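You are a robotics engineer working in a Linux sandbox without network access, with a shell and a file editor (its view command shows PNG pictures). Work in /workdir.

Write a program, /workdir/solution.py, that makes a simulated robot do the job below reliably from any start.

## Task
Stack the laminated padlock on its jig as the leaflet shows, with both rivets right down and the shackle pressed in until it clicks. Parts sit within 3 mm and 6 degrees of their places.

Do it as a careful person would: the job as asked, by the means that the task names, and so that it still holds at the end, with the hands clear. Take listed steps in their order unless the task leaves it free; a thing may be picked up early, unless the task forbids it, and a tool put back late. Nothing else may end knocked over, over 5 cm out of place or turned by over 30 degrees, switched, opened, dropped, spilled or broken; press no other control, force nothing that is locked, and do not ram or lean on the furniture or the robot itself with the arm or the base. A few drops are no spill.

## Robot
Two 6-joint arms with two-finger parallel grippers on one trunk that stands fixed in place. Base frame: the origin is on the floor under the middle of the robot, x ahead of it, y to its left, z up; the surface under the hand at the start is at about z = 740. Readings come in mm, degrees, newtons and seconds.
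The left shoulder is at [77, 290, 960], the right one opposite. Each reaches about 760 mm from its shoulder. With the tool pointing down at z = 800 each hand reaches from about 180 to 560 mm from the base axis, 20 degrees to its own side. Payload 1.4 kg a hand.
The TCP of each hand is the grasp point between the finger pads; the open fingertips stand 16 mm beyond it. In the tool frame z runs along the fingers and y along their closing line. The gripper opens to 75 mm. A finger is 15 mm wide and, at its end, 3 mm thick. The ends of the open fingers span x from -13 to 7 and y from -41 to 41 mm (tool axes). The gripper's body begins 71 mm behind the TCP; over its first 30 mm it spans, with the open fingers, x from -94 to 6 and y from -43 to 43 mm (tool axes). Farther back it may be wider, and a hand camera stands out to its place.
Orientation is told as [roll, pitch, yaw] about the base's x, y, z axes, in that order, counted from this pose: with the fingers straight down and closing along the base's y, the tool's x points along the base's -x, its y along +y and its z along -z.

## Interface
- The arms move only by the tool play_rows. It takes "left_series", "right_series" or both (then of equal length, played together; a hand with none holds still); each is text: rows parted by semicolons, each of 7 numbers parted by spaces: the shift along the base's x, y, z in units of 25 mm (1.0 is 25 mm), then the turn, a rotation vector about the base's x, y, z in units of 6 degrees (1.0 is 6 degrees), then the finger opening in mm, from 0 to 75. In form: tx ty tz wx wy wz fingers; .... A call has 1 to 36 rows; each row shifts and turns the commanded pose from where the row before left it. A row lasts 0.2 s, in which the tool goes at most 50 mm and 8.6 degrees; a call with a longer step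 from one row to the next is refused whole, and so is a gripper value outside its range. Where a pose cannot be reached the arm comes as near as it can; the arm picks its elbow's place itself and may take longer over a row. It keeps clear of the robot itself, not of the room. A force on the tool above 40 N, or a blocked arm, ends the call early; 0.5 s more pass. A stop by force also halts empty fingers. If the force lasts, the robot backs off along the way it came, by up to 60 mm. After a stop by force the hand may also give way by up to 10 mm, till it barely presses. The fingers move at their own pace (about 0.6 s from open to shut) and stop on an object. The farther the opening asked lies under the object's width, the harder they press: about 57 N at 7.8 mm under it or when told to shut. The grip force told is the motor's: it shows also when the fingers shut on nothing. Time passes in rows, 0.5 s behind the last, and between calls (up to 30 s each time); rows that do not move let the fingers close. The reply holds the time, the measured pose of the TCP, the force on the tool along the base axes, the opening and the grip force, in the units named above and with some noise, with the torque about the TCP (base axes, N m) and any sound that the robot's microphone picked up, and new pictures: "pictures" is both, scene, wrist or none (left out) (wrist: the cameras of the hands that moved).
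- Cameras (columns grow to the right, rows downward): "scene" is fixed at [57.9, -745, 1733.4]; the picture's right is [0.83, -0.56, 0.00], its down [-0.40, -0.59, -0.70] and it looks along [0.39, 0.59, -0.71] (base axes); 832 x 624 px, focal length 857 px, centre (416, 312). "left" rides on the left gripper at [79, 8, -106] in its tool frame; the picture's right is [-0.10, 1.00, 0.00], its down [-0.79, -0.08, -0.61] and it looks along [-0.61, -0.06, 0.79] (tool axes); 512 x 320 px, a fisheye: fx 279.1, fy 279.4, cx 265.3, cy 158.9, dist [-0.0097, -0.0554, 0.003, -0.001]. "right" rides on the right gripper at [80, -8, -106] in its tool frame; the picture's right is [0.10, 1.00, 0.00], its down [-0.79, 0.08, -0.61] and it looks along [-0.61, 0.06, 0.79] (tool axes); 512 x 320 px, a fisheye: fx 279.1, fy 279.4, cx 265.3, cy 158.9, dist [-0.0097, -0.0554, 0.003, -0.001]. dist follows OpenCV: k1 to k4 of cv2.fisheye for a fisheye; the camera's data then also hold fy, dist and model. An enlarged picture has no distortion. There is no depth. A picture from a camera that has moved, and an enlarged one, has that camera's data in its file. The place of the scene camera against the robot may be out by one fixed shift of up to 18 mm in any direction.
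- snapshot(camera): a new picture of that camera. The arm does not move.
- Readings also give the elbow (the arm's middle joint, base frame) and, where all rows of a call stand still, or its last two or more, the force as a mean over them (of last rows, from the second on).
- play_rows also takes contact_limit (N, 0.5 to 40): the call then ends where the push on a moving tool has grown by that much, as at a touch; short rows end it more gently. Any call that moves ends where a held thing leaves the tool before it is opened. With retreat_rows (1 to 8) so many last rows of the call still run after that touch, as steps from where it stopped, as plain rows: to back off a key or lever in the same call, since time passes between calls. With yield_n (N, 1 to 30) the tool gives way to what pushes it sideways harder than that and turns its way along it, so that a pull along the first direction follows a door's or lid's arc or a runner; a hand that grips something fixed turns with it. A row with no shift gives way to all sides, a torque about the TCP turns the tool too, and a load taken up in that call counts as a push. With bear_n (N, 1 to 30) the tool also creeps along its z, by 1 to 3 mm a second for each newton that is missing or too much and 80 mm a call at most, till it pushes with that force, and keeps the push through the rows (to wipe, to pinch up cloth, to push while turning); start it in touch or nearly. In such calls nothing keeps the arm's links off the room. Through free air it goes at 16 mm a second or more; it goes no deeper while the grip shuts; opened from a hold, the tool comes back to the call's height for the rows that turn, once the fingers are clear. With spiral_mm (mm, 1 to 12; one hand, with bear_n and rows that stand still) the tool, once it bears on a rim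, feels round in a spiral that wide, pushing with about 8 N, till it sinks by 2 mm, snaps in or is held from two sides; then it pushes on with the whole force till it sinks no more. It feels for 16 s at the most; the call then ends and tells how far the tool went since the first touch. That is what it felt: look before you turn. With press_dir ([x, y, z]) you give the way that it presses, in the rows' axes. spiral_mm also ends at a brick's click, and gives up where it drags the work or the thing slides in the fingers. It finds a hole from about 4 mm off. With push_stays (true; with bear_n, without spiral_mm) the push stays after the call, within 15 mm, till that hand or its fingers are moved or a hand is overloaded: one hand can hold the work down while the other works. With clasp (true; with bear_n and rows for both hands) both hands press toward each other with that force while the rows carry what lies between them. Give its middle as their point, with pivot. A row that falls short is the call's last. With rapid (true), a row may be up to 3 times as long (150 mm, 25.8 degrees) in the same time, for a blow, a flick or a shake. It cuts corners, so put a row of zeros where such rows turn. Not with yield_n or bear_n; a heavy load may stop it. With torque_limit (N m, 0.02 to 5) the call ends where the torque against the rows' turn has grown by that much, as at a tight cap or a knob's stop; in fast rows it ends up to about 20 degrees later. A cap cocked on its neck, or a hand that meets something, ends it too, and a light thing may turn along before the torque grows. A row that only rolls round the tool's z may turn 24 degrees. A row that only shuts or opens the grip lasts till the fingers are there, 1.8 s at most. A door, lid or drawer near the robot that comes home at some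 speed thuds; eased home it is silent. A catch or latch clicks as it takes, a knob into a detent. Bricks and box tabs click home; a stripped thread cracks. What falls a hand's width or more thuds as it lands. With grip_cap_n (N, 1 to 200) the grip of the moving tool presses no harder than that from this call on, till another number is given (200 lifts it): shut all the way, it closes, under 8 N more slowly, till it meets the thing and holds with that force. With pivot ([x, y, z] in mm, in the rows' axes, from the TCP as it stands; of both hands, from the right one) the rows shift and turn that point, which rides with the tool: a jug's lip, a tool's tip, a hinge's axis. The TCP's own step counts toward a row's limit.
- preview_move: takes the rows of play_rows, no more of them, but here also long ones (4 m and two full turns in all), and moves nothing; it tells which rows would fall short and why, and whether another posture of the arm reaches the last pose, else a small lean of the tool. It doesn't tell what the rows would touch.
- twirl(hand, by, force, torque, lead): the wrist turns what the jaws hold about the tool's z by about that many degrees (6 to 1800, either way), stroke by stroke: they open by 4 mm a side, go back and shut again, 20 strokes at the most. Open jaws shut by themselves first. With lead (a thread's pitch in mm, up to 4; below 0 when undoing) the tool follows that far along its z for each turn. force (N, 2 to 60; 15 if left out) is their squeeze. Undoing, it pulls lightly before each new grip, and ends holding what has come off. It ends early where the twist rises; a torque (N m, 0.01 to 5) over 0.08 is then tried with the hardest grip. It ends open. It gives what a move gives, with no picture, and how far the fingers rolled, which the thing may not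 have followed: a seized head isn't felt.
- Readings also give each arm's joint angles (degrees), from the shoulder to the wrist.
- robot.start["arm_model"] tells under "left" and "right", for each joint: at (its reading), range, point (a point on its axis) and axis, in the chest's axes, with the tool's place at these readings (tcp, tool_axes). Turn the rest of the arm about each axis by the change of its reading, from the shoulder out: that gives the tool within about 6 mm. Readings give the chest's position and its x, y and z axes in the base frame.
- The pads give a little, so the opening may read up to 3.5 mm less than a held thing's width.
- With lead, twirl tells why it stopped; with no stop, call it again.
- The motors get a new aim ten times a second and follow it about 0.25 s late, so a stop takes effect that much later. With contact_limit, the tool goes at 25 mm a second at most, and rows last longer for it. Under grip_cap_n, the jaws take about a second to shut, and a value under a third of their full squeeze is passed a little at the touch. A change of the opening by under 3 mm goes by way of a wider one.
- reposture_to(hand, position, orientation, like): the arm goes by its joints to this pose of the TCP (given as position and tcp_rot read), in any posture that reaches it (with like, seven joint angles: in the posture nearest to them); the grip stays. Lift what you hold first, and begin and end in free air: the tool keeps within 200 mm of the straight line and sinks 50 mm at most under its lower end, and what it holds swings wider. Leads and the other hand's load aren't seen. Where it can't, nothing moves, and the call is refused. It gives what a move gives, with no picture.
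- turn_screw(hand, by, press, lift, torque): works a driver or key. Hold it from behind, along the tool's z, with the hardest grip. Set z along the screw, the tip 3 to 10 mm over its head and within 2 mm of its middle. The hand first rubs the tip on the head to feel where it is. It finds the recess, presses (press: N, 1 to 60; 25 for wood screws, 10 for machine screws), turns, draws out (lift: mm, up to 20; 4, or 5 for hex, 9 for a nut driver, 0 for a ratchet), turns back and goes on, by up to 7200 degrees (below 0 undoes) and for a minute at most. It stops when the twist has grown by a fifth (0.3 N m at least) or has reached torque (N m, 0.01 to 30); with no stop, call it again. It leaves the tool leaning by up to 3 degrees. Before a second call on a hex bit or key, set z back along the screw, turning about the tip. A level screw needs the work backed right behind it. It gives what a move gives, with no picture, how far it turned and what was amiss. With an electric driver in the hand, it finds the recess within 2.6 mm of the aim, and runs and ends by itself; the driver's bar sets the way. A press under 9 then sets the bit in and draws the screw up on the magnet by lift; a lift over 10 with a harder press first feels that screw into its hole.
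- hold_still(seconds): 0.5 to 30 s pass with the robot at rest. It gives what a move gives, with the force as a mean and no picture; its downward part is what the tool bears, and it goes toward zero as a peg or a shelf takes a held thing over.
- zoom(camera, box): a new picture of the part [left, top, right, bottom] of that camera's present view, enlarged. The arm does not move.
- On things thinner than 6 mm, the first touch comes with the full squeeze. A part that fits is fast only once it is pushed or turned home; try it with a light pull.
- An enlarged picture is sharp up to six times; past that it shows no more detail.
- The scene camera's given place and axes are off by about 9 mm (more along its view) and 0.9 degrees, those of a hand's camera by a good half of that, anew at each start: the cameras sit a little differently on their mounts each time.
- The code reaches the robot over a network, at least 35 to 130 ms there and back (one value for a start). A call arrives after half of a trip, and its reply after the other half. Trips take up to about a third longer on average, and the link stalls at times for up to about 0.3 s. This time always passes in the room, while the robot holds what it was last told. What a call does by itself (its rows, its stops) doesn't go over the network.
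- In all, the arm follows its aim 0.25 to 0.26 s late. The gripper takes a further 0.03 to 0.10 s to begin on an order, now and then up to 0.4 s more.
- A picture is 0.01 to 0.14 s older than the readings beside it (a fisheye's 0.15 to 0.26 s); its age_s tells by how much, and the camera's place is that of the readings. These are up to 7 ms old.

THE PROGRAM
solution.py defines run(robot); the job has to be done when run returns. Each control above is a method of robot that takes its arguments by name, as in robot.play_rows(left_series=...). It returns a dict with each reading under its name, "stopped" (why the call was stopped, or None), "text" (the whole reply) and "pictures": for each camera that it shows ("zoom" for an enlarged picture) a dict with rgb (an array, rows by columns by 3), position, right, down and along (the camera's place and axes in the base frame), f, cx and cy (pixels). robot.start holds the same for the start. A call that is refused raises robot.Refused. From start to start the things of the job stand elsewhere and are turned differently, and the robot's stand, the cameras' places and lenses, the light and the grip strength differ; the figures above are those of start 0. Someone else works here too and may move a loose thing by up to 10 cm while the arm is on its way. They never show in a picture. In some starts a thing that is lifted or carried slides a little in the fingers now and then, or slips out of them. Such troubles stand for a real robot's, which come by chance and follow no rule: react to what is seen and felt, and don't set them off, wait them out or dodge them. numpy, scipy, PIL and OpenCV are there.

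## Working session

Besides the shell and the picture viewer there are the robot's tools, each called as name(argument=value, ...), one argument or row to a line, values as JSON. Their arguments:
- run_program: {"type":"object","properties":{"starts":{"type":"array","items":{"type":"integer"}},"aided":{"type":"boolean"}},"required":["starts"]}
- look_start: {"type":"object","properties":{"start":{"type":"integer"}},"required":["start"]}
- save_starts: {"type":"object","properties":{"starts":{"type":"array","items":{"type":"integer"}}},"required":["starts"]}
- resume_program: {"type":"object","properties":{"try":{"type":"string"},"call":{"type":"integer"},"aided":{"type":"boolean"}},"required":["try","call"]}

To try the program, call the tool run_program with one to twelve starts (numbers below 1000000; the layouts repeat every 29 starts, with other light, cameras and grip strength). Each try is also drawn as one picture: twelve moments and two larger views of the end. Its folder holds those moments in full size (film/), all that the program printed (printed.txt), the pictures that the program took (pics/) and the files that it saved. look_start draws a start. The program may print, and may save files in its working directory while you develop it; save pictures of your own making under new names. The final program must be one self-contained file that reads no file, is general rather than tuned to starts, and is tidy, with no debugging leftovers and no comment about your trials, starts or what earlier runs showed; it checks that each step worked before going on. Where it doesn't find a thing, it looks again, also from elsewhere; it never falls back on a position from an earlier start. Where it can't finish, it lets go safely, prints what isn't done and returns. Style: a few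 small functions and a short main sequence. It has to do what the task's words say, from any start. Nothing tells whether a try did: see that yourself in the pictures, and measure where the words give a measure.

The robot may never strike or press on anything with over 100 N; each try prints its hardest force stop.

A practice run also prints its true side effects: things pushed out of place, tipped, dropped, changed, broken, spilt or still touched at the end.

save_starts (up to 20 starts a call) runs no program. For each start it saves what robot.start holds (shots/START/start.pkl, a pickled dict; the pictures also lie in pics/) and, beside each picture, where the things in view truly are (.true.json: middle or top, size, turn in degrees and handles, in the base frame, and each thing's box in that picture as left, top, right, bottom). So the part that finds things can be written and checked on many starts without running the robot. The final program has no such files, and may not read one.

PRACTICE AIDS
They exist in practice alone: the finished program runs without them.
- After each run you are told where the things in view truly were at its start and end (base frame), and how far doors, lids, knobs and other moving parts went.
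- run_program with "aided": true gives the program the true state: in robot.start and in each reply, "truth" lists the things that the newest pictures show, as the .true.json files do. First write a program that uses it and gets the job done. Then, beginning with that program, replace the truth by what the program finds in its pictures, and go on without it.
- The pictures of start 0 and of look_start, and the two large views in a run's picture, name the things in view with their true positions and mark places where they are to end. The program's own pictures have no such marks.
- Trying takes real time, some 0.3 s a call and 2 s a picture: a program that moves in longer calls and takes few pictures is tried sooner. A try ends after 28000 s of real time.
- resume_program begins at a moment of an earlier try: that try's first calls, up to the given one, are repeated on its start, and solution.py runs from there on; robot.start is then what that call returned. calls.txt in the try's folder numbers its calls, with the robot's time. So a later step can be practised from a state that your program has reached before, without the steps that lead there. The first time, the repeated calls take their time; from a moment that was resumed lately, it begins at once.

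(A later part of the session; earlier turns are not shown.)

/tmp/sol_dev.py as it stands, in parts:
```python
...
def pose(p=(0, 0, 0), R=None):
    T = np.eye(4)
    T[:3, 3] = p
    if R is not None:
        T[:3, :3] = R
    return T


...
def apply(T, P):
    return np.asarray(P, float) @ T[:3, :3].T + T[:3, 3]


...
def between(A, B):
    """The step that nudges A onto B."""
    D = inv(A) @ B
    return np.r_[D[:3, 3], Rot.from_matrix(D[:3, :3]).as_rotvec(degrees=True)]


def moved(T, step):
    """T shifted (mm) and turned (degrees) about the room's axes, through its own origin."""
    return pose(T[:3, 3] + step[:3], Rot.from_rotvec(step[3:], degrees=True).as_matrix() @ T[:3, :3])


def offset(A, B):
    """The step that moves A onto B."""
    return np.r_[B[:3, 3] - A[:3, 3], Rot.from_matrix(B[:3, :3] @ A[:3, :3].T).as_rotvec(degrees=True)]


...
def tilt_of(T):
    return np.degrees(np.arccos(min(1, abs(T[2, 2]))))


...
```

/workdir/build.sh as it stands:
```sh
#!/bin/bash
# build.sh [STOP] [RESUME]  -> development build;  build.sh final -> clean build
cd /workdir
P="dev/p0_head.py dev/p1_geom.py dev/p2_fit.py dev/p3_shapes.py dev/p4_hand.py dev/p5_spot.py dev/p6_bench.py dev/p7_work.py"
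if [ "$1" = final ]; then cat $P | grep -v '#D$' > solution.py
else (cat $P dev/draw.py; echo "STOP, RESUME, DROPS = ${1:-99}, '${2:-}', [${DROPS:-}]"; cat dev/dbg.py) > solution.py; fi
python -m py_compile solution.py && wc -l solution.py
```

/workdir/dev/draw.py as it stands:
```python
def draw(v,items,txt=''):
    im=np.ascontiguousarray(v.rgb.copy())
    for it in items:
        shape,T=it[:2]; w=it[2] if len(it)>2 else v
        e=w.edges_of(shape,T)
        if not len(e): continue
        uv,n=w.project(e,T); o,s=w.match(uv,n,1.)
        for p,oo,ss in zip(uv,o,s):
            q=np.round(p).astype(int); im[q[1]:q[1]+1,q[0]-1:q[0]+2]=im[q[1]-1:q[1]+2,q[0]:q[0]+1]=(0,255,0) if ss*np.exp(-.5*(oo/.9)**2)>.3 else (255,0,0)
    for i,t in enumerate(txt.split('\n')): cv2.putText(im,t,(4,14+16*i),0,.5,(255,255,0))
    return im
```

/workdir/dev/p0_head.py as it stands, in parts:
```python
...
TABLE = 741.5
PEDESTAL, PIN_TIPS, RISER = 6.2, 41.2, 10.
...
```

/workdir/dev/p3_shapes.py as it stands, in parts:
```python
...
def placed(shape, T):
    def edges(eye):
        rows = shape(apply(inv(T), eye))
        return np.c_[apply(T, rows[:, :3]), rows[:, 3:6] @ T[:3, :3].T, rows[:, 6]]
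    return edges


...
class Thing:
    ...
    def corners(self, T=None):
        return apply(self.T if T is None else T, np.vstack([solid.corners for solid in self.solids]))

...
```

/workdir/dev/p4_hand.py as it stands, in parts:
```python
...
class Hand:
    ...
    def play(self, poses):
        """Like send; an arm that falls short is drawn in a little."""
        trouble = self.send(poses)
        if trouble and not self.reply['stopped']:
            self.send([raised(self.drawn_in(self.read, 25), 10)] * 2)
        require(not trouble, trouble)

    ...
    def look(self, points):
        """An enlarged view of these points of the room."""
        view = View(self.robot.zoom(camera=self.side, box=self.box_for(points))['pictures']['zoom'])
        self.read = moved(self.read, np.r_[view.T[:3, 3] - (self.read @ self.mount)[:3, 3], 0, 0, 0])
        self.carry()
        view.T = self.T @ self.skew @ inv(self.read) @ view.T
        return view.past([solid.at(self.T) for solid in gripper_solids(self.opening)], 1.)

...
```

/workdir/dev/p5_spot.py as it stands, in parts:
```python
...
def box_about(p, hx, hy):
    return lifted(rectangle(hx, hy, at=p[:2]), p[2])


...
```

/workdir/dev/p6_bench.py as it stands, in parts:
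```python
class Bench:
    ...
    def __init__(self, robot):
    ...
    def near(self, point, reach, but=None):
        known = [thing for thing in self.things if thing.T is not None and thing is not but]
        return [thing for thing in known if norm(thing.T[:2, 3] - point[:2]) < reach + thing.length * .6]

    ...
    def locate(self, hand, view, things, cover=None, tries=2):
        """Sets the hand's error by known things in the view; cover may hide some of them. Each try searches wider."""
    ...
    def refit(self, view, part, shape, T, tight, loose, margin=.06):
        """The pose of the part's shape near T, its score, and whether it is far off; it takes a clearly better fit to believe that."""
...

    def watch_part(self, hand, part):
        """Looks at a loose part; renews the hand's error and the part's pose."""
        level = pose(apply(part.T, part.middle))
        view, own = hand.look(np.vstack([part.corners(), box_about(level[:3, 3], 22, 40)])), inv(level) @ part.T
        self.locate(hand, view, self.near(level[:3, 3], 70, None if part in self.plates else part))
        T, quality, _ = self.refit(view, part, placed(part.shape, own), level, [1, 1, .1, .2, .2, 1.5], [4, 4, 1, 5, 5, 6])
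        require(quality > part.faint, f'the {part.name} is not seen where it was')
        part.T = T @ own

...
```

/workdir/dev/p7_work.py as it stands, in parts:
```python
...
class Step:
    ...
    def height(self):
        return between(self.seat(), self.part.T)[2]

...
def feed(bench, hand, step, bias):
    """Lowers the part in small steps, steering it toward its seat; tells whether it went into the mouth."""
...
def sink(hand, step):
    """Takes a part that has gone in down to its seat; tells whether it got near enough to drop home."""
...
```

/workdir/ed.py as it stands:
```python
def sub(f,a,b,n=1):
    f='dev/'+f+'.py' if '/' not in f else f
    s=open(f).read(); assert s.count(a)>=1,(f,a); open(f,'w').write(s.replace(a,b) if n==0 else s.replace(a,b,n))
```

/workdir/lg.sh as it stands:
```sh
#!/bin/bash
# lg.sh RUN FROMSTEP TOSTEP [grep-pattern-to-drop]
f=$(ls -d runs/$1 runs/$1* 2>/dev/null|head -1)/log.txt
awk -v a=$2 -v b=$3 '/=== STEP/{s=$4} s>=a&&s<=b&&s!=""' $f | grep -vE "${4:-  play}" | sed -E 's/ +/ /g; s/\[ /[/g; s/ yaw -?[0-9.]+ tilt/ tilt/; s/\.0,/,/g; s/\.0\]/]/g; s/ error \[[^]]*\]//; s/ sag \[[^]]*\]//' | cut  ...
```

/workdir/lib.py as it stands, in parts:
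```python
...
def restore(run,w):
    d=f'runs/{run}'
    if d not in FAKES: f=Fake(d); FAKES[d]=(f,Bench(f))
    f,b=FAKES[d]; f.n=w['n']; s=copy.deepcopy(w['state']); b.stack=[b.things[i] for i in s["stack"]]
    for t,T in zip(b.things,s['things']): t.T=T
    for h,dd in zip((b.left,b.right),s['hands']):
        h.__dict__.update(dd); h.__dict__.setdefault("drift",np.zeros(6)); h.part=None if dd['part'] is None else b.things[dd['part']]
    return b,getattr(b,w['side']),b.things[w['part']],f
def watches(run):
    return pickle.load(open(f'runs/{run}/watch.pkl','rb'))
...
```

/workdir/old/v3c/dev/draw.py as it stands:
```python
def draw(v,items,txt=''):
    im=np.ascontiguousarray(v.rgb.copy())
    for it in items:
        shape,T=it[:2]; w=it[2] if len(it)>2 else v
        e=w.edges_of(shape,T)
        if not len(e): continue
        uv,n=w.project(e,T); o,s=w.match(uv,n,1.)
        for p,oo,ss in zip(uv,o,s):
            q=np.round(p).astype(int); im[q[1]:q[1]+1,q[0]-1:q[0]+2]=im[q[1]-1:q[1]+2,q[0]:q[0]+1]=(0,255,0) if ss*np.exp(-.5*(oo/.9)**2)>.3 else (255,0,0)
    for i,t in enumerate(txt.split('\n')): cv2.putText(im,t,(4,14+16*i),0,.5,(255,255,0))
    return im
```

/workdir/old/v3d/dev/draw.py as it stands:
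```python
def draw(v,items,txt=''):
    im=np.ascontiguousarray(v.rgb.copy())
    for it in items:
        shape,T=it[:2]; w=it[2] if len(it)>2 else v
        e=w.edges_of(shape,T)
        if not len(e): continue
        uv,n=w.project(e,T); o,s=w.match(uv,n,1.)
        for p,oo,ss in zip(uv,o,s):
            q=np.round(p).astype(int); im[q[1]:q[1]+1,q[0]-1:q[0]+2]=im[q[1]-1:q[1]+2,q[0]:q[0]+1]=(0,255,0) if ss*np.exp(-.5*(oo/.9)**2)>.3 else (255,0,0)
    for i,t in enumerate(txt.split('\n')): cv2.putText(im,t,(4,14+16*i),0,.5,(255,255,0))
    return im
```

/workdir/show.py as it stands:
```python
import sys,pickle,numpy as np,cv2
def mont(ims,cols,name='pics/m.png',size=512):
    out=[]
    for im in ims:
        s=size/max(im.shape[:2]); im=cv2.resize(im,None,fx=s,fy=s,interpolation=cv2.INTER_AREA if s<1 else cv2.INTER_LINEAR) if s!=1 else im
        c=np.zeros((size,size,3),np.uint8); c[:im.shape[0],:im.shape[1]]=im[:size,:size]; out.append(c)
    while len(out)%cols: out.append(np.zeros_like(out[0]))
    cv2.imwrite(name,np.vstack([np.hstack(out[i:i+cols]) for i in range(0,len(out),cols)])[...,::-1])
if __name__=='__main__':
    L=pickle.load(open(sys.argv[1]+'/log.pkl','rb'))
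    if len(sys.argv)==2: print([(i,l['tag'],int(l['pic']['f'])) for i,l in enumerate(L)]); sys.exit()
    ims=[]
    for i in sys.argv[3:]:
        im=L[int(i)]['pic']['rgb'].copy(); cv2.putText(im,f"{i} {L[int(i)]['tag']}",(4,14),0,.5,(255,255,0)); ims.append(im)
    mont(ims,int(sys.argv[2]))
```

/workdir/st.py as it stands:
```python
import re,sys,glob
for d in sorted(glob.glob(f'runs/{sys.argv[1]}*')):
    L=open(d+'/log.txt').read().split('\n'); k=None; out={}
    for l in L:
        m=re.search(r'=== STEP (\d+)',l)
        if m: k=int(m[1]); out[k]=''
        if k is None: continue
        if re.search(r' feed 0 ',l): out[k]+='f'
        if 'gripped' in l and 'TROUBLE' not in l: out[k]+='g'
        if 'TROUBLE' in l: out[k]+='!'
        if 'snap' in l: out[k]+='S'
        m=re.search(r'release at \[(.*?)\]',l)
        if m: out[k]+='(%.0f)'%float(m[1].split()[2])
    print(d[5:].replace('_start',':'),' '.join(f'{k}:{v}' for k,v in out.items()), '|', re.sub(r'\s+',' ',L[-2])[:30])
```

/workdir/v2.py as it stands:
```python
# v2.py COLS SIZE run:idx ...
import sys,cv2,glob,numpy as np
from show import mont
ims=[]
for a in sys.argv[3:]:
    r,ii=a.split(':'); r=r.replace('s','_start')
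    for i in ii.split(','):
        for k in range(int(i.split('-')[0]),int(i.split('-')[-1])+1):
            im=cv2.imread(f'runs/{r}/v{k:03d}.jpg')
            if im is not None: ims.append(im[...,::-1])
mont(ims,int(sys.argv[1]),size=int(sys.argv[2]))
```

```bash
cd /workdir; cat > t27.py <<'EOF'
from lib import *
def trial(run,w,loose,inc):
    b,h,p,f=restore(run,w); T0=p.T
    level=pose(apply(p.T,p.middle))
    view,own=h.look(np.vstack([p.corners(),box_about(level[:3,3],22,40)])),inv(level)@p.T
    before=h.T
    ok=b.locate(h,view,b.near(level[:3,3],70,None if p in b.plates or inc else p))
    T,q,far=b.refit(view,p,placed(p.shape,own),level,[1,1,.1,.2,.2,1.5],loose)
    return '%s %.2f%s hand %s part %s'%('L' if ok else '-',q,'F' if far else ' ',offset(before,h.T)[:3].round().astype(int),between(level,T)[:3].round().astype(int))
for run in sys.argv[1:]:
    for w in watches(run):
        if w['name']!='watch_part': continue
        b,h,p,f=restore(run,w)
        low=p.corners()[:,2].min()<TABLE+4
        if not(low or tilt_of(p.T)>10): continue
        print(run[4:].replace('start',''),w['n'],p.name[-7:],'t%.0f'%tilt_of(p.T),'low' if low else '   ',' | '.join(trial(run,w,l,i) for l,i in (([4,4,1,5,5,6],0),([4,4,4,5,5,6],0),([4,4,4,5,5,6],1))),flush=True)
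EOF
(OMP_NUM_THREADS=1 python t27.py 033_start19 033_start4 033_start10 > /tmp/a.txt 2>&1 &) ; OMP_NUM_THREADS=1 python t27.py 033_start15 033_start6 033_start1 > /tmp/b.txt 2>&1; sleep 5; cat /tmp/a.txt /tmp/b.txt | sed -E 's/ +/ /g; s/\[ /[/g; s/ hand//g; s/ part//g' | awk -F'|' '{split($1,a," "); q=0; for(i=1;i<=NF;i++){n=split($i,x," "); for(j=1;j<=n;j++) if (x[j] ~ /^0\.[0-9][0-9]F?$/ && x[j]+0<0.47) q=1}; if(q) print}' | head -70; cat /tmp/a.txt /tmp/b.txt | wc -l
```

```text
19 514 rivet t86 low - 0.45F [0 0 0] [1 0 0] | - 0.49F [0 0 0] [1 0 -3] | - 0.49F [0 0 0] [1 0 -3]
19 627 shackle t90 L 0.37F [0 0 0] [4 -6 0] | L 0.49F [0 0 0] [3 -3 -5] | - 0.49F [0 0 0] [4 -3 -5]
19 640 shackle t89 L 0.40F [0 0 0] [4 -1 -1] | L 0.51F [0 0 0] [4 3 -6] | - 0.51F [0 0 0] [4 2 -6]
19 653 shackle t90 L 0.35F [0 0 0] [4 -4 -2] | L 0.37F [0 0 0] [4 -4 -2] | - 0.49F [0 0 0] [4 0 -7]
19 666 shackle t90 L 0.39F [0 0 0] [4 -3 0] | L 0.51F [0 0 0] [4 1 -5] | - 0.51F [0 0 0] [4 0 -4]
19 702 shackle t90 low - 0.45 [0 0 0] [1 0 0] | - 0.49F [0 0 0] [1 0 2] | L 0.49F [-1 0 0] [0 0 2]
4 177 ylinder t0 low L 0.31F [7 -1 -6] [2 -2 0] | L 0.60F [7 -1 -6] [7 -2 -6] | L 0.65 [0 1 1] [0 0 0]
4 193 ylinder t1 low L 0.30F [9 -1 -6] [3 -2 0] | L 0.57F [9 -1 -6] [9 -2 -6] | L 0.64 [0 0 0] [0 0 0]
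4 208 ylinder t0 low L 0.31F [6 0 -6] [1 -1 0] | L 0.58F [6 0 -6] [7 -1 -6] | L 0.64 [-1 1 1] [0 0 0]
4 224 ylinder t0 low L 0.32F [6 0 -5] [1 -1 0] | L 0.59F [6 0 -5] [7 -1 -6] | L 0.65 [-1 0 1] [0 0 0]
4 239 ylinder t1 low L 0.31F [8 0 -6] [2 1 0] | L 0.58F [8 0 -6] [8 1 -6] | L 0.65 [0 -1 0] [0 0 0]
4 254 ylinder t0 low L 0.29F [8 -1 -5] [2 -2 0] | L 0.57F [8 -1 -5] [8 -2 -6] | L 0.64 [0 1 1] [0 0 0]
4 269 ylinder t0 low L 0.30F [7 0 -6] [1 -1 0] | L 0.59F [7 0 -6] [8 0 -6] | L 0.64 [0 0 0] [0 0 0]
4 284 ylinder t0 low L 0.31F [7 0 -6] [2 -1 0] | L 0.58F [7 0 -6] [8 -1 -6] | L 0.64 [-1 0 1] [0 0 0]
4 299 ylinder t0 low L 0.28F [8 -1 -6] [2 -1 0] | L 0.58F [8 -1 -6] [8 -1 -6] | L 0.65 [0 1 1] [0 0 0]
10 564 rivet t86 low - 0.00 [0 0 0] [0 0 0] | - 0.00 [0 0 0] [0 0 0] | - 0.00 [0 0 0] [0 0 0]
10 577 rivet t86 low - 0.41 [0 0 0] [1 0 0] | - 0.44F [0 0 0] [1 0 -3] | L 0.47F [0 0 4] [0 0 -2]
10 579 rivet t86 low - 0.44 [0 0 0] [0 0 0] | - 0.45F [0 0 0] [0 0 -2] | L 0.55 [0 -1 8] [0 0 0]
10 1318 shackle t85 low L 0.38F [0 -1 0] [-8 2 -1] | L 0.44F [0 -1 0] [-1 6 -6] | - 0.34F [0 0 0] [0 6 -5]
15 167 ylinder t15 L 0.39F [-1 0 0] [0 -1 0] | L 0.38F [-1 0 0] [1 0 -1] | L 0.39F [-1 0 0] [1 0 -1]
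15 169 ylinder t19 L 0.43 [-1 0 1] [0 0 0] | L 0.43 [-1 0 1] [0 0 0] | L 0.44 [-1 0 1] [0 0 0]
15 602 rivet t86 low - 0.46 [0 0 0] [0 0 0] | - 0.48F [0 0 0] [2 1 -2] | L 0.49F [-2 -1 0] [0 0 -2]
15 856 shackle t90 L 0.32F [1 0 -1] [1 1 -1] | L 0.49F [1 0 -1] [4 -1 -4] | - 0.49F [0 0 0] [4 0 -4]
15 867 shackle t90 L 0.43F [1 0 -1] [3 3 -3] | L 0.59F [1 0 -1] [4 2 -5] | - 0.59F [0 0 0] [4 2 -4]
6 175 ylinder t77 low L 0.45 [3 0 -4] [1 0 0] | L 0.67F [3 0 -4] [4 1 -4] | L 0.73 [0 -1 1] [0 0 0]
6 178 ylinder t77 low L 0.42 [6 2 -5] [2 1 0] | L 0.65F [6 2 -5] [8 1 -7] | L 0.74 [-2 1 3] [0 0 0]
6 190 ylinder t77 low L 0.45 [0 0 0] [0 0 0] | L 0.54F [0 0 0] [6 0 -6] | L 0.57F [0 0 0] [7 0 -7]
6 206 ylinder t89 low L 0.44F [3 4 -2] [3 5 -2] | L 0.49F [3 4 -2] [3 6 -2] | L 0.53 [0 -1 0] [0 0 0]
6 238 ylinder t0 low L 0.42 [2 0 -3] [0 0 0] | L 0.62F [2 0 -3] [4 0 -4] | L 0.63 [-1 0 1] [0 0 0]
6 241 ylinder t0 low L 0.43F [0 0 0] [1 1 0] | L 0.62F [0 0 0] [4 0 -4] | L 0.68 [-3 0 4] [0 0 0]
6 247 ylinder t3 low L 0.42 [0 0 0] [0 0 0] | L 0.64F [0 0 0] [4 0 -3] | L 0.60F [-3 0 2] [1 0 -1]
6 249 ylinder t3 low L 0.42 [0 0 0] [0 0 0] | L 0.60F [0 0 0] [4 0 -3] | L 0.61 [-4 0 3] [0 0 0]
6 756 rivet t90 low - 0.42 [0 0 0] [0 0 0] | - 0.42 [0 0 0] [0 0 0] | L 0.50 [1 0 0] [0 0 0]
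6 1854 shackle t90 low L 0.30F [0 0 2] [0 1 0] | L 0.28F [0 0 2] [0 1 0] | L 0.31F [-2 0 2] [0 1 0]
6 1940 shackle t79 low L 0.31 [-3 -2 -2] [-5 0 0] | L 0.31 [-3 -2 -2] [-5 0 0] | - 0.30F [0 0 0] [2 4 -1]
6 1959 shackle t84 L 0.30F [0 0 0] [-5 5 -1] | L 0.33F [0 0 0] [-7 7 -6] | L 0.38 [1 3 0] [0 0 0]
170
```

```bash
cd /workdir; cat > /tmp/e.py <<'EOF'
from ed import sub
sub('p4_hand', '''        """Adds a step, made about that pose, to the command."""
        self.play([moved(about, step) @ inv(about) @ self.aim] * 2)''', '''        """Adds a small step, made about that pose, to the command."""
        self.play([moved(about, np.clip(step, -SMALL_STEP, SMALL_STEP)) @ inv(about) @ self.aim] * 2)''')
sub('p0_head', "DRIFT = np.array([10, 10, 12, 2, 2, 2])\n", "DRIFT = np.array([10, 10, 12, 2, 2, 2])\nSMALL_STEP = np.array([8, 8, 8, 3, 3, 3])\n")
sub('p3_shapes', '''    def fallen(self, step):''', '''    def astray(self):
        """Whether it has fallen over or off the boards."""
        return tilt_of(self.T) > 10 or self.corners()[:, 2].min() < TABLE + 4

    def fallen(self, step):''')
sub('p6_bench', "[1, 1, .1, .2, .2, 1.5], [4, 4, 1, 5, 5, 6])", "[1, 1, .1, .2, .2, 1.5], [4, 4, 1 + 3 * part.astray(), 5, 5, 6])")
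sub('p7_work', "60 if part.corners()[:, 2].min() > TABLE + 4 else 130, part)", "130 if part.astray() else 60, part)")
sub('p7_work', '''    mouth is the height over the seat at which it begins to go in, depth how far below that it is surely in, drop the height
    from which''', '''    mouths are the heights over the seat at which its legs begin to go in, depth how far below that they are surely in, drop the height
    from which''')
sub('p7_work', "def __init__(self, part, guide, at, mouth, depth,", "def __init__(self, part, guide, at, mouths, depth,")
sub('p7_work', "self.mouth, self.depth, self.drop, self.foot, self.lean = mouth, depth, drop, foot, lean", "self.mouths, self.mouth, self.depth, self.drop, self.foot, self.lean = mouths, mouths[0], depth, drop, foot, lean")
sub('p7_work', "PIN_TIPS - PEDESTAL - 5 * k, 2.8", "[PIN_TIPS - PEDESTAL - 5 * k], 2.8")
sub('p7_work', "(0, 0, 0), 5, 2.5,", "(0, 0, 0), [5], 2.5,")
sub('p7_work', "(0, 0, 0), 5, 2.2,", "(0, 0, 0), [5], 2.2,")
sub('p7_work', "(-9.5, 25, -25), 30,", "(-9.5, 25, -25), [30],")
sub('p7_work', "(9.5, -25, -25), 30,", "(9.5, -25, -25), [30],")
sub('p7_work', "(0, 0, -20), 25,", "(0, 0, -20), [25, 14.7],")
sub('p7_work', "def feed(bench, hand, step, bias):", "def feed(bench, hand, step, mouth, bias):")
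sub('p7_work', "step.height() < step.mouth + 9:", "step.height() < mouth + 9:")
sub('p7_work', "* bias, step.height() - step.mouth", "* bias, step.height() - mouth")
sub('p7_work', "if feed(bench, hand, step, bias) and sink(hand, step) and", "if all(feed(bench, hand, step, mouth, bias) for mouth in step.mouths) and sink(hand, step) and")
EOF
PYTHONPATH=. python /tmp/e.py; grep -h "=== STEP 10" runs/033_start10/log.txt runs/033_start6/log.txt; cp runs/033_start10/state10.pkl /workdir/s10.pkl;  cp runs/033_start6/state10.pkl /workdir/s6.pkl; DROPS=11 ./build.sh 99 /workdir/s10.pkl; sed -n 630,636p runs/033_start10/calls.txt | cut -c1-100
```

```text
[631] === STEP 10 cpu 218 t 548.5 844.1
[804] === STEP 10 cpu 226 t 771.4 1051.6
1473 solution.py
630 844.1 s play_rows
631 844.2 s zoom
632 847.0 s play_rows
633 847.1 s zoom
634 847.3 s zoom
635 849.0 s play_rows
636 849.1 s zoom
```

resume_program(
  try="033_start10",
  call=631,
  aided=true,
)

```text
start 10: the program ran to its end; ended at 1556 s after 558 calls; force stops 0; side effects: none; picture: runs/034_start10/film.png
truly, at the start (base frame, mm): keyhole plate middle [462.0, 70.0, 760.0], turned -90.0 degrees; core plate middle [462.0, 166.0, 760.0], turned -90.0 degrees; core plate middle [590.0, 70.0, 760.0], turned -90.0 degrees; core plate middle [523.0, 164.0, 760.0], turned -84.0 degrees; latch plate middle [590.0, 166.0, 760.0], turned -90.0 degrees; shackle plate middle [526.0, 70.0, 760.0], turned -90.0 degrees; lock cylinder middle [516.0, -168.0, 758.0], turned -61.0 degrees; locking bar middle [476.0, -207.0, 760.0], turned -90.0 degrees; rivet middle [476.0, -255.0, 765.0], turned -90.0 degrees; rivet middle [524.0, -255.0, 765.0], turned -90.0 degrees; shackle middle [562.0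, -184.0, 780.0], turned -90.0 degrees; lock case middle [458.0, -384.0, 761.0], turned -86.0 degrees; dead bolt middle [536.0, -374.0, 757.0], turned -90.0 degrees; cover plate middle [608.0, -384.0, 759.0], turned -90.0 degrees; bolt keep middle [536.0, -458.0, 758.0], turned -90.0 degrees
truly, at the end (base frame, mm): keyhole plate middle [506.0, -47.0, 758.0], turned -90.0 degrees; core plate middle [506.0, -47.0, 763.0], turned -90.0 degrees; core plate middle [506.0, -47.0, 773.0], turned -90.0 degrees; core plate middle [506.0, -47.0, 768.0], turned -90.0 degrees; latch plate middle [505.0, -47.0, 778.0], turned -90.0 degrees; shackle plate middle [504.0, -46.0, 788.0], turned -95.0 degrees; lock cylinder middle [434.0, -74.0, 748.0], turned 74.0 degrees; locking bar middle [505.0, -47.0, 778.0], turned -90.0 degrees; rivet middle [478.0, -128.0, 749.0], turned 132.0 degrees; rivet middle [536.0, -122.0, 743.0], turned 77.0 degrees; shackle middle [373.0, -144.0, 745.0], turned 176.0 degrees; lock case middle [458.0, -384.0, 761.0], turned -86.0 degrees; dead bolt middle [536.0, -374.0, 757.0], turned -90.0 degrees; bolt keep middle [536.0, -458.0, 758.0], turned -90.0 degrees; cover plate middle [608.0, -384.0, 759.0], turned -90.0 degrees
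Trying again: dropped on purpose.
Trying again: the shackle is not seen in the fingers.
Trying again: the jig is not seen where it should be.
Trying again: the shackle is not seen in the fingers.
Trying again: the jig is not seen where it should be.
Trying again: the shackle is not seen where it was.
Trying again: stopped in row 2 (right hand): the held thing left the tool; the commanded pose is now the measured one.
Trying again: the shackle is not seen in the fingers.
Trying again: the jig is not seen where it should be.
Trying again: the jig is not seen where it should be.
Trying again: stopped in row 13 (right hand): the held thing left the tool; the commanded pose is now the measured one.
Stopped: the shackle could not be fitted. Not fitted: shackle
```

```bash
cd /workdir; python v2.py 4 380 033s10:213 034s10:0,1 033s10:235; sed -n 1,8p runs/034_start10/log.txt | cut -c1-150
```

```text
[0] === STEP 10 cpu 1 t 0.0 0.0
[0] plan shackle right direct cost 0.9 own lean 25 tool [25.00  2.27  0.77] open 54.4 foot 34.0
[1]   play r 9 read-aim [-0.33 -1.23  5.76 -0.14 -0.97  0.15] F [-0.90  0.20  0.60] open 53.8  
[2]  locate 0.69 doubt 6.2 [ 0.47 -1.95 -0.70 -0.51  0.16 -0.10] twist 0.024
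[2] PIC 0 overlook
[3]  locate 0.62 doubt 1.2 [ 0.13 -0.05 -0.19  0.03 -0.01  0.03] twist 0.023
[3]  refit shackle 0.65 [0.01 0.25 0.01 0.04 0.03 0.42] 0.68 [-0.37  0.27  0.11  0.32  0.65  0.23]
[3] PIC 1 shackle at [  57.06 -135.08   -2.57    2.31    0.14    0.47] TRUE [562.0, -184.0, 780.0] yaw -90.0 tilt 3 z [746.0, 813.0]
```

View /workdir/pics/m.png

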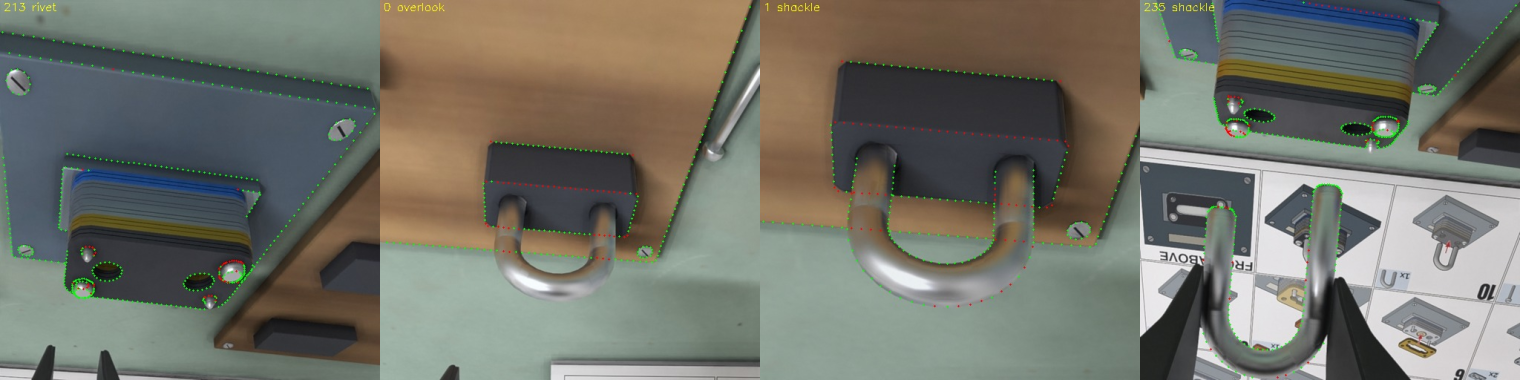

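```bash
cd /workdir; rm s10.pkl s6.pkl; DROPS=11 ./build.sh
```

```text
1473 solution.py
```

run_program(
  starts=[6,10,16,20,22,24],
  aided=true,
)

```text
start 6: the program ran to its end; ended at 1275 s after 1159 calls; force stops 0; side effects: none; picture: runs/035_start6/film.png
truly, at the start (base frame, mm): keyhole plate middle [464.0, 85.0, 760.0], turned -94.0 degrees; core plate middle [462.0, 166.0, 760.0], turned -90.0 degrees; core plate middle [590.0, 70.0, 760.0], turned -90.0 degrees; core plate middle [526.0, 166.0, 760.0], turned -90.0 degrees; latch plate middle [590.0, 166.0, 760.0], turned -90.0 degrees; shackle plate middle [525.0, 86.0, 760.0], turned -92.0 degrees; lock cylinder middle [531.0, -191.0, 758.0], turned -119.0 degrees; locking bar middle [574.0, -247.0, 750.0], turned -95.0 degrees; rivet middle [524.0, -255.0, 765.0], turned -90.0 degrees; shackle middle [562.0, -184.0, 780.0], turned -90.0 degrees; lock case middle [458.0, -384.0, 761.0], turned -86.0 degrees; dead bolt middle [536.0, -374.0, 757.0], turned -90.0 degrees; cover plate middle [608.0, -384.0, 759.0], turned -90.0 degrees; bolt keep middle [536.0, -458.0, 758.0], turned -90.0 degrees
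truly, at the end (base frame, mm): keyhole plate middle [506.0, -47.0, 758.0], turned -90.0 degrees; core plate middle [506.0, -47.0, 763.0], turned -90.0 degrees; core plate middle [506.0, -47.0, 773.0], turned -90.0 degrees; core plate middle [506.0, -47.0, 768.0], turned -90.0 degrees; latch plate middle [506.0, -47.0, 778.0], turned -90.0 degrees; shackle plate middle [506.0, -47.0, 784.0], turned -90.0 degrees; rivet middle [497.0, -22.0, 773.0], turned -93.0 degrees; rivet middle [516.0, -72.0, 773.0], turned -91.0 degrees; shackle middle [506.0, -47.0, 793.0], turned -90.0 degrees; lock case middle [458.0, -384.0, 761.0], turned -86.0 degrees; dead bolt middle [536.0, -374.0, 757.0], turned -90.0 degrees; bolt keep middle [536.0, -458.0, 758.0], turned -90.0 degrees; cover plate middle [608.0, -384.0, 759.0], turned -90.0 degrees
Trying again: dropped on purpose.
Trying again: the shackle does not go in.
Trying again: the shackle does not go in.

start 10: the program ran to its end; ended at 1567 s after 1401 calls; force stops 0; side effects: none; picture: runs/035_start10/film.png
truly, at the start (base frame, mm): keyhole plate middle [462.0, 70.0, 760.0], turned -90.0 degrees; core plate middle [462.0, 166.0, 760.0], turned -90.0 degrees; core plate middle [590.0, 70.0, 760.0], turned -90.0 degrees; core plate middle [523.0, 164.0, 760.0], turned -84.0 degrees; latch plate middle [590.0, 166.0, 760.0], turned -90.0 degrees; shackle plate middle [526.0, 70.0, 760.0], turned -90.0 degrees; lock cylinder middle [516.0, -168.0, 758.0], turned -61.0 degrees; locking bar middle [476.0, -207.0, 760.0], turned -90.0 degrees; rivet middle [476.0, -255.0, 765.0], turned -90.0 degrees; rivet middle [524.0, -255.0, 765.0], turned -90.0 degrees; shackle middle [562.0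, -184.0, 780.0], turned -90.0 degrees; lock case middle [458.0, -384.0, 761.0], turned -86.0 degrees; dead bolt middle [536.0, -374.0, 757.0], turned -90.0 degrees; cover plate middle [608.0, -384.0, 759.0], turned -90.0 degrees; bolt keep middle [536.0, -458.0, 758.0], turned -90.0 degrees
truly, at the end (base frame, mm): keyhole plate middle [506.0, -47.0, 758.0], turned -90.0 degrees; core plate middle [506.0, -47.0, 763.0], turned -90.0 degrees; core plate middle [506.0, -47.0, 773.0], turned -90.0 degrees; core plate middle [506.0, -47.0, 768.0], turned -90.0 degrees; latch plate middle [505.0, -47.0, 778.0], turned -90.0 degrees; shackle plate middle [505.0, -47.0, 783.0], turned -90.0 degrees; locking bar middle [506.0, -47.0, 778.0], turned -90.0 degrees; shackle middle [370.0, -153.0, 745.0], turned -171.0 degrees; lock case middle [458.0, -384.0, 761.0], turned -86.0 degrees; dead bolt middle [536.0, -374.0, 757.0], turned -90.0 degrees; bolt keep middle [536.0, -458.0, 758.0], turned -90.0 degrees; cover plate middle [608.0, -384.0, 759.0], turned -90.0 degrees
Trying again: dropped on purpose.
Trying again: the shackle is not seen in the fingers.
Trying again: the jig is not seen where it should be.
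Trying again: the shackle does not go in.
Trying again: the shackle is not seen in the fingers.
Trying again: the shackle is not seen in the fingers.
Trying again: the jig is not seen where it should be.
Trying again: the jig is not seen where it should be.
Trying again: the jig is not seen where it should be.
Trying again: the shackle is not seen in the fingers.
Trying again: the jig is not seen where it should be.
Stopped: the shackle could not be fitted. Not fitted: shackle

start 16: the program ran to its end; ended at 2122 s after 832 calls; force stops 0; side effects: none; picture: runs/035_start16/film.png
truly, at the start (base frame, mm): keyhole plate middle [462.0, 70.0, 760.0], turned -90.0 degrees; core plate middle [462.0, 166.0, 760.0], turned -90.0 degrees; core plate middle [590.0, 70.0, 760.0], turned -90.0 degrees; core plate middle [529.0, 162.0, 760.0], turned -96.0 degrees; latch plate middle [590.0, 166.0, 760.0], turned -90.0 degrees; shackle plate middle [526.0, 70.0, 760.0], turned -90.0 degrees; lock cylinder middle [494.0, -170.0, 758.0], turned -106.0 degrees; locking bar middle [526.0, -209.0, 750.0], turned -94.0 degrees; rivet middle [476.0, -255.0, 765.0], turned -90.0 degrees; rivet middle [524.0, -255.0, 765.0], turned -90.0 degrees; shackle middle [562.0, -184.0, 780.0], turned -90.0 degrees; lock case middle [458.0, -384.0, 761.0], turned -86.0 degrees; dead bolt middle [536.0, -374.0, 757.0], turned -90.0 degrees
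truly, at the end (base frame, mm): keyhole plate middle [506.0, -47.0, 758.0], turned -90.0 degrees; core plate middle [506.0, -47.0, 768.0], turned -90.0 degrees; core plate middle [507.0, -47.0, 773.0], turned -90.0 degrees; core plate middle [506.0, -47.0, 763.0], turned -90.0 degrees; latch plate middle [506.0, -47.0, 778.0], turned -90.0 degrees; shackle plate middle [506.0, -47.0, 784.0], turned -90.0 degrees; lock cylinder middle [507.0, -47.0, 771.0], turned -106.0 degrees; locking bar middle [507.0, -48.0, 778.0], turned -90.0 degrees; rivet middle [496.0, -22.0, 773.0], turned -88.0 degrees; rivet middle [516.0, -72.0, 773.0], turned -90.0 degrees; shackle middle [506.0, -47.0, 793.0], turned -90.0 degrees; lock case middle [458.0, -384.0, 761.0], turned -86.0 degrees; dead bolt middle [536.0, -374.0, 757.0], turned -90.0 degrees; bolt keep middle [536.0, -458.0, 758.0], turned -90.0 degrees; cover plate middle [608.0, -384.0, 759.0], turned -90.0 degrees
Trying again: stopped in row 12 (left hand): the held thing left the tool; the commanded pose is now the measured one.
Trying again: stopped in row 10 (left hand): the held thing left the tool; the commanded pose is now the measured one.
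Trying again: dropped on purpose.

start 20: the program ran to its end; ended at 1087 s after 889 calls; force stops 0; side effects: none; picture: runs/035_start20/film.png
truly, at the start (base frame, mm): keyhole plate middle [462.0, 70.0, 760.0], turned -90.0 degrees; core plate middle [462.0, 166.0, 760.0], turned -90.0 degrees; core plate middle [590.0, 70.0, 760.0], turned -90.0 degrees; core plate middle [525.0, 155.0, 760.0], turned -89.0 degrees; latch plate middle [590.0, 152.0, 760.0], turned -87.0 degrees; shackle plate middle [527.0, 75.0, 760.0], turned -92.0 degrees; lock cylinder middle [517.0, -180.0, 758.0], turned -75.0 degrees; locking bar middle [479.0, -176.0, 750.0], turned -73.0 degrees; rivet middle [476.0, -255.0, 765.0], turned -90.0 degrees; rivet middle [524.0, -255.0, 765.0], turned -90.0 degrees; shackle middle [562.0, -184.0, 780.0], turned -90.0 degrees; lock case middle [458.0, -384.0, 761.0], turned -86.0 degrees; dead bolt middle [536.0, -374.0, 757.0], turned -90.0 degrees; cover plate middle [608.0, -384.0, 759.0], turned -90.0 degrees
truly, at the end (base frame, mm): keyhole plate middle [506.0, -47.0, 758.0], turned -90.0 degrees; core plate middle [506.0, -47.0, 768.0], turned -89.0 degrees; core plate middle [506.0, -47.0, 773.0], turned -89.0 degrees; core plate middle [506.0, -47.0, 763.0], turned -89.0 degrees; latch plate middle [506.0, -47.0, 778.0], turned -89.0 degrees; shackle plate middle [506.0, -47.0, 784.0], turned -90.0 degrees; lock cylinder middle [506.0, -48.0, 771.0], turned -76.0 degrees; locking bar middle [506.0, -47.0, 778.0], turned -89.0 degrees; rivet middle [496.0, -22.0, 773.0], turned -91.0 degrees; rivet middle [515.0, -72.0, 773.0], turned -89.0 degrees; shackle middle [506.0, -47.0, 793.0],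 turned 92.0 degrees; lock case middle [458.0, -384.0, 761.0], turned -86.0 degrees; dead bolt middle [536.0, -374.0, 757.0], turned -90.0 degrees; bolt keep middle [536.0, -458.0, 758.0], turned -90.0 degrees; cover plate middle [608.0, -384.0, 759.0], turned -90.0 degrees
Trying again: dropped on purpose.
Trying again: the shackle is not seen where it was.
Trying again: the jig is not seen where it should be.
Trying again: the jig is not seen where it should be.

start 22: the program ran to its end; ended at 1933 s after 1769 calls; force stops 0; side effects: none; picture: runs/035_start22/film.png
truly, at the start (base frame, mm): keyhole plate middle [462.0, 70.0, 760.0], turned -90.0 degrees; core plate middle [462.0, 166.0, 760.0], turned -90.0 degrees; core plate middle [590.0, 70.0, 760.0], turned -90.0 degrees; core plate middle [526.0, 166.0, 760.0], turned -90.0 degrees; latch plate middle [590.0, 162.0, 760.0], turned -90.0 degrees; shackle plate middle [528.0, 72.0, 760.0], turned -88.0 degrees; lock cylinder middle [532.0, -176.0, 758.0], turned -79.0 degrees; locking bar middle [484.0, -171.0, 750.0], turned -110.0 degrees; rivet middle [476.0, -255.0, 765.0], turned -90.0 degrees; rivet middle [524.0, -255.0, 765.0], turned -90.0 degrees; shackle middle [562.0, -184.0, 780.0], turned -90.0 degrees; lock case middle [458.0, -384.0, 761.0], turned -86.0 degrees; dead bolt middle [536.0, -374.0, 757.0], turned -90.0 degrees; cover plate middle [608.0, -384.0, 759.0], turned -90.0 degrees
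truly, at the end (base frame, mm): keyhole plate middle [506.0, -47.0, 758.0], turned -90.0 degrees; core plate middle [506.0, -47.0, 763.0], turned -90.0 degrees; core plate middle [506.0, -47.0, 773.0], turned -90.0 degrees; core plate middle [506.0, -47.0, 768.0], turned -90.0 degrees; latch plate middle [506.0, -47.0, 778.0], turned -90.0 degrees; shackle plate middle [506.0, -47.0, 783.0], turned -90.0 degrees; locking bar middle [506.0, -47.0, 778.0], turned -90.0 degrees; rivet middle [496.0, -22.0, 773.0], turned -96.0 degrees; rivet middle [515.0, -72.0, 773.0], turned -91.0 degrees; shackle middle [372.0, -154.0, 745.0], turned 10.0 degrees; lock case middle [458.0, -384.0, 761.0], turned -86.0 degrees; dead bolt middle [536.0, -374.0, 757.0], turned -90.0 degrees; bolt keep middle [536.0, -458.0, 758.0], turned -90.0 degrees; cover plate middle [608.0, -384.0, 759.0], turned -90.0 degrees
Trying again: dropped on purpose.
Trying again: the shackle does not go in.
Trying again: the shackle is not seen in the fingers.
Trying again: the shackle does not go in.
Trying again: stopped in row 2 (right hand): the held thing left the tool; the commanded pose is now the measured one.
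Trying again: the shackle is not seen where it was.
Trying again: the shackle is not seen where it was.
Trying again: the shackle is not seen where it was.
Trying again: the shackle is not seen where it was.
Trying again: the shackle does not go in.
Stopped: the shackle could not be fitted. Not fitted: shackle

start 24: the program ran to its end; ended at 703 s after 580 calls; force stops 0; side effects: none; picture: runs/035_start24/film.png
truly, at the start (base frame, mm): keyhole plate middle [465.0, 81.0, 760.0], turned -90.0 degrees; core plate middle [462.0, 166.0, 760.0], turned -90.0 degrees; core plate middle [590.0, 70.0, 760.0], turned -90.0 degrees; core plate middle [526.0, 166.0, 760.0], turned -90.0 degrees; latch plate middle [590.0, 166.0, 760.0], turned -90.0 degrees; shackle plate middle [526.0, 66.0, 760.0], turned -79.0 degrees; lock cylinder middle [528.0, -184.0, 758.0], turned -54.0 degrees; locking bar middle [492.0, -199.0, 750.0], turned -85.0 degrees; shackle middle [562.0, -184.0, 780.0], turned -90.0 degrees; lock case middle [458.0, -384.0, 761.0], turned -86.0 degrees; dead bolt middle [536.0, -374.0, 757.0], turned -90.0 degrees; cover plate middle [608.0, -384.0, 759.0], turned -90.0 degrees
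truly, at the end (base frame, mm): keyhole plate middle [506.0, -47.0, 758.0], turned -89.0 degrees; core plate middle [506.0, -47.0, 763.0], turned -89.0 degrees; core plate middle [506.0, -47.0, 773.0], turned -89.0 degrees; core plate middle [506.0, -47.0, 768.0], turned -89.0 degrees; latch plate middle [506.0, -47.0, 778.0], turned -89.0 degrees; shackle plate middle [506.0, -47.0, 784.0], turned -90.0 degrees; locking bar middle [507.0, -47.0, 778.0], turned -90.0 degrees; rivet middle [496.0, -22.0, 773.0], turned -90.0 degrees; rivet middle [516.0, -72.0, 773.0], turned -91.0 degrees; shackle middle [506.0, -47.0, 793.0], turned 93.0 degrees; lock case middle [458.0, -384.0, 761.0], turned -86.0 degrees; dead bolt middle [536.0, -374.0, 757.0], turned -90.0 degrees; bolt keep middle [536.0, -458.0, 758.0], turned -90.0 degrees; cover plate middle [608.0, -384.0, 759.0], turned -90.0 degrees
Trying again: dropped on purpose.
```

```bash
cd /workdir; python st.py 035 | sed -E 's/ [0-8]:[^ ]*//g' | cut -c1-300; for s in 6 10 16 20 22 24; do echo "== $s"; ./lg.sh 035_start$s 10 10 | grep -E "plan|lay down|TROUBLE|gripped" | cut -c1-110 | head -9; done
```

```text
035:10 9:gf(2) 10:g!ggffffffff!f!gfffffffff!ffffffffff!gffff(10)!f!gffff!f!gfffff!ff! | [1401] END cpu 304
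035:16 9:gf(1) 10:g!ggff(2)S | [832] END cpu 2005
035:20 9:gfff(3) 10:g!gg!gffffff!f!gfffff(7)S | [889] END cpu 186
035:22 9:gf(2) 10:g!ggfffffffffffffff!ffffff!gfffffffffffffff!ffffffffff!!!!!ggffffffffffffff! | [1769] END cpu 392
035:24 9:gf(3) 10:g!ggff(5)S | [580] END cpu 135
035:6 9:gff(2) 10:g!ggffffffffffffff!fffffffffffffff!gff(6)S | [1159] END cpu 252
== 6
[429] plan shackle right direct cost 0.6 own lean 20 tool [20.00 2.35 4.60] open 54.4 foot 34.0
[439] gripped 42.0 [0.40 0.15 0.75 0.25 0.81 -0.19]
[444] TROUBLE dropped on purpose
[460] plan shackle right rough cost 18.0 own lean 69 tool [25.00 0.15 15.33] open 20.3 foot 49.9
[472] gripped 8.6 [-1.03 0.25 -0.54 0.10 -0.82 -0.48]
[473] lay down shackle cost 8.3 [395.53 -181.43 741.50] [24.00 0.00 70.00] part tilt 89
[487] plan shackle right direct cost 6.7 own lean 55 tool [-35.00 0.00 95.76] open 54.4 foot 28.5
[510] gripped 42.2 [0.93 0.63 -1.18 -0.15 0.34 -0.23]
[751] TROUBLE the shackle does not go in
== 10
[402] plan shackle right direct cost 0.7 own lean 20 tool [20.00 2.38 0.61] open 54.4 foot 34.0
[419] gripped 42.4 [-0.55 -0.05 -0.64 0.28 0.71 -0.23]
[424] TROUBLE dropped on purpose
[432] plan shackle right rough cost 17.3 own lean 89 tool [15.00 0.09 8.93] open 20.3 foot 60.0
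[441] gripped 9.9 [-0.64 -0.74 -0.63 0.55 -0.77 0.36]
[442] lay down shackle cost 7.4 [377.82 -146.82 741.50] [18.00 0.00 10.00] part tilt 89
[452] plan shackle right direct cost 7.0 own lean 55 tool [-35.00 0.00 103.62] open 54.4 foot 28.5
[475] gripped 41.8 [0.22 -0.02 -1.51 -1.21 0.04 -0.48]
[601] TROUBLE the shackle is not seen in the fingers
== 16
[718] plan shackle right direct cost 0.5 own lean 20 tool [20.00 2.35 -2.05] open 54.4 foot 34.0
[729] gripped 42.2 [0.16 -0.05 -0.78 0.34 1.36 -0.13]
[734] TROUBLE dropped on purpose
[742] plan shackle right rough cost 18.0 own lean 73 tool [30.00 0.06 5.78] open 20.3 foot 58.4
[756] gripped 9.6 [-0.41 0.14 0.79 0.15 -1.25 0.06]
[757] lay down shackle cost 8.3 [363.72 -159.14 741.50] [30.00 0.00 -30.00] part tilt 90
[768] plan shackle right direct cost 7.1 own lean 55 tool [-35.00 0.00 108.25] open 54.4 foot 28.5
[793] gripped 42.3 [0.03 -0.36 -0.25 1.40 -1.05 0.03]
== 20
[517] plan shackle right direct cost 0.9 own lean 25 tool [25.00 2.25 1.36] open 54.4 foot 34.0
[534] gripped 42.4 [0.07 -0.13 -0.14 -0.13 0.51 -0.10]
[539] TROUBLE dropped on purpose
[547] plan shackle right rough cost 17.7 own lean 90 tool [15.00 0.20 19.99] open 20.3 foot 59.9
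[558] gripped 9.7 [0.23 1.04 -0.85 0.07 -0.54 0.03]
[559] lay down shackle cost 24.0 [373.85 -217.46 741.50] [-12.00 0.00 -110.00] part tilt 90
[570] plan shackle right rough cost 14.8 own lean 75 tool [15.00 -0.00 -23.93] open 54.4 foot 40.6
[581] gripped 42.5 [-0.52 -0.06 -0.02 0.00 -0.23 -0.13]
[582] lay down shackle cost 8.6 [372.29 -157.48 741.50] [18.00 0.00 -80.00] part tilt 87
== 22
[374] plan shackle right direct cost 0.4 own lean 20 tool [20.00 2.15 0.09] open 54.4 foot 34.0
[383] gripped 42.4 [-0.26 0.20 0.06 0.14 1.04 -0.16]
[388] TROUBLE dropped on purpose
[398] plan shackle right rough cost 17.2 own lean 76 tool [15.00 0.07 6.59] open 20.3 foot 54.2
[410] gripped 9.8 [0.41 -0.08 0.61 -0.18 -0.90 0.06]
[411] lay down shackle cost 11.3 [377.35 -228.08 741.50] [18.00 0.00 -90.00] part tilt 88
[421] plan shackle right direct cost 7.1 own lean 55 tool [-35.00 0.00 106.83] open 54.4 foot 28.5
[444] gripped 41.9 [3.12 1.07 0.01 0.06 -0.62 0.07]
[740] TROUBLE the shackle does not go in
== 24
[454] plan shackle right direct cost 0.4 own lean 20 tool [20.00 2.28 -1.54] open 54.4 foot 34.0
[467] gripped 42.4 [-0.73 0.31 -1.23 0.13 1.51 -0.30]
[472] TROUBLE dropped on purpose
[488] plan shackle right rough cost 17.2 own lean 86 tool [15.00 -0.06 -5.88] open 20.3 foot 59.7
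[509] gripped 10.5 [1.18 -0.30 0.96 0.46 -0.14 -0.06]
[510] lay down shackle cost 8.4 [364.35 -157.31 741.50] [18.00 0.00 10.00] part tilt 85
[521] plan shackle right direct cost 6.9 own lean 55 tool [-35.00 0.00 101.38] open 54.4 foot 28.5
[538] gripped 42.2 [-0.29 -0.61 -1.08 -0.24 -0.90 -0.20]
```

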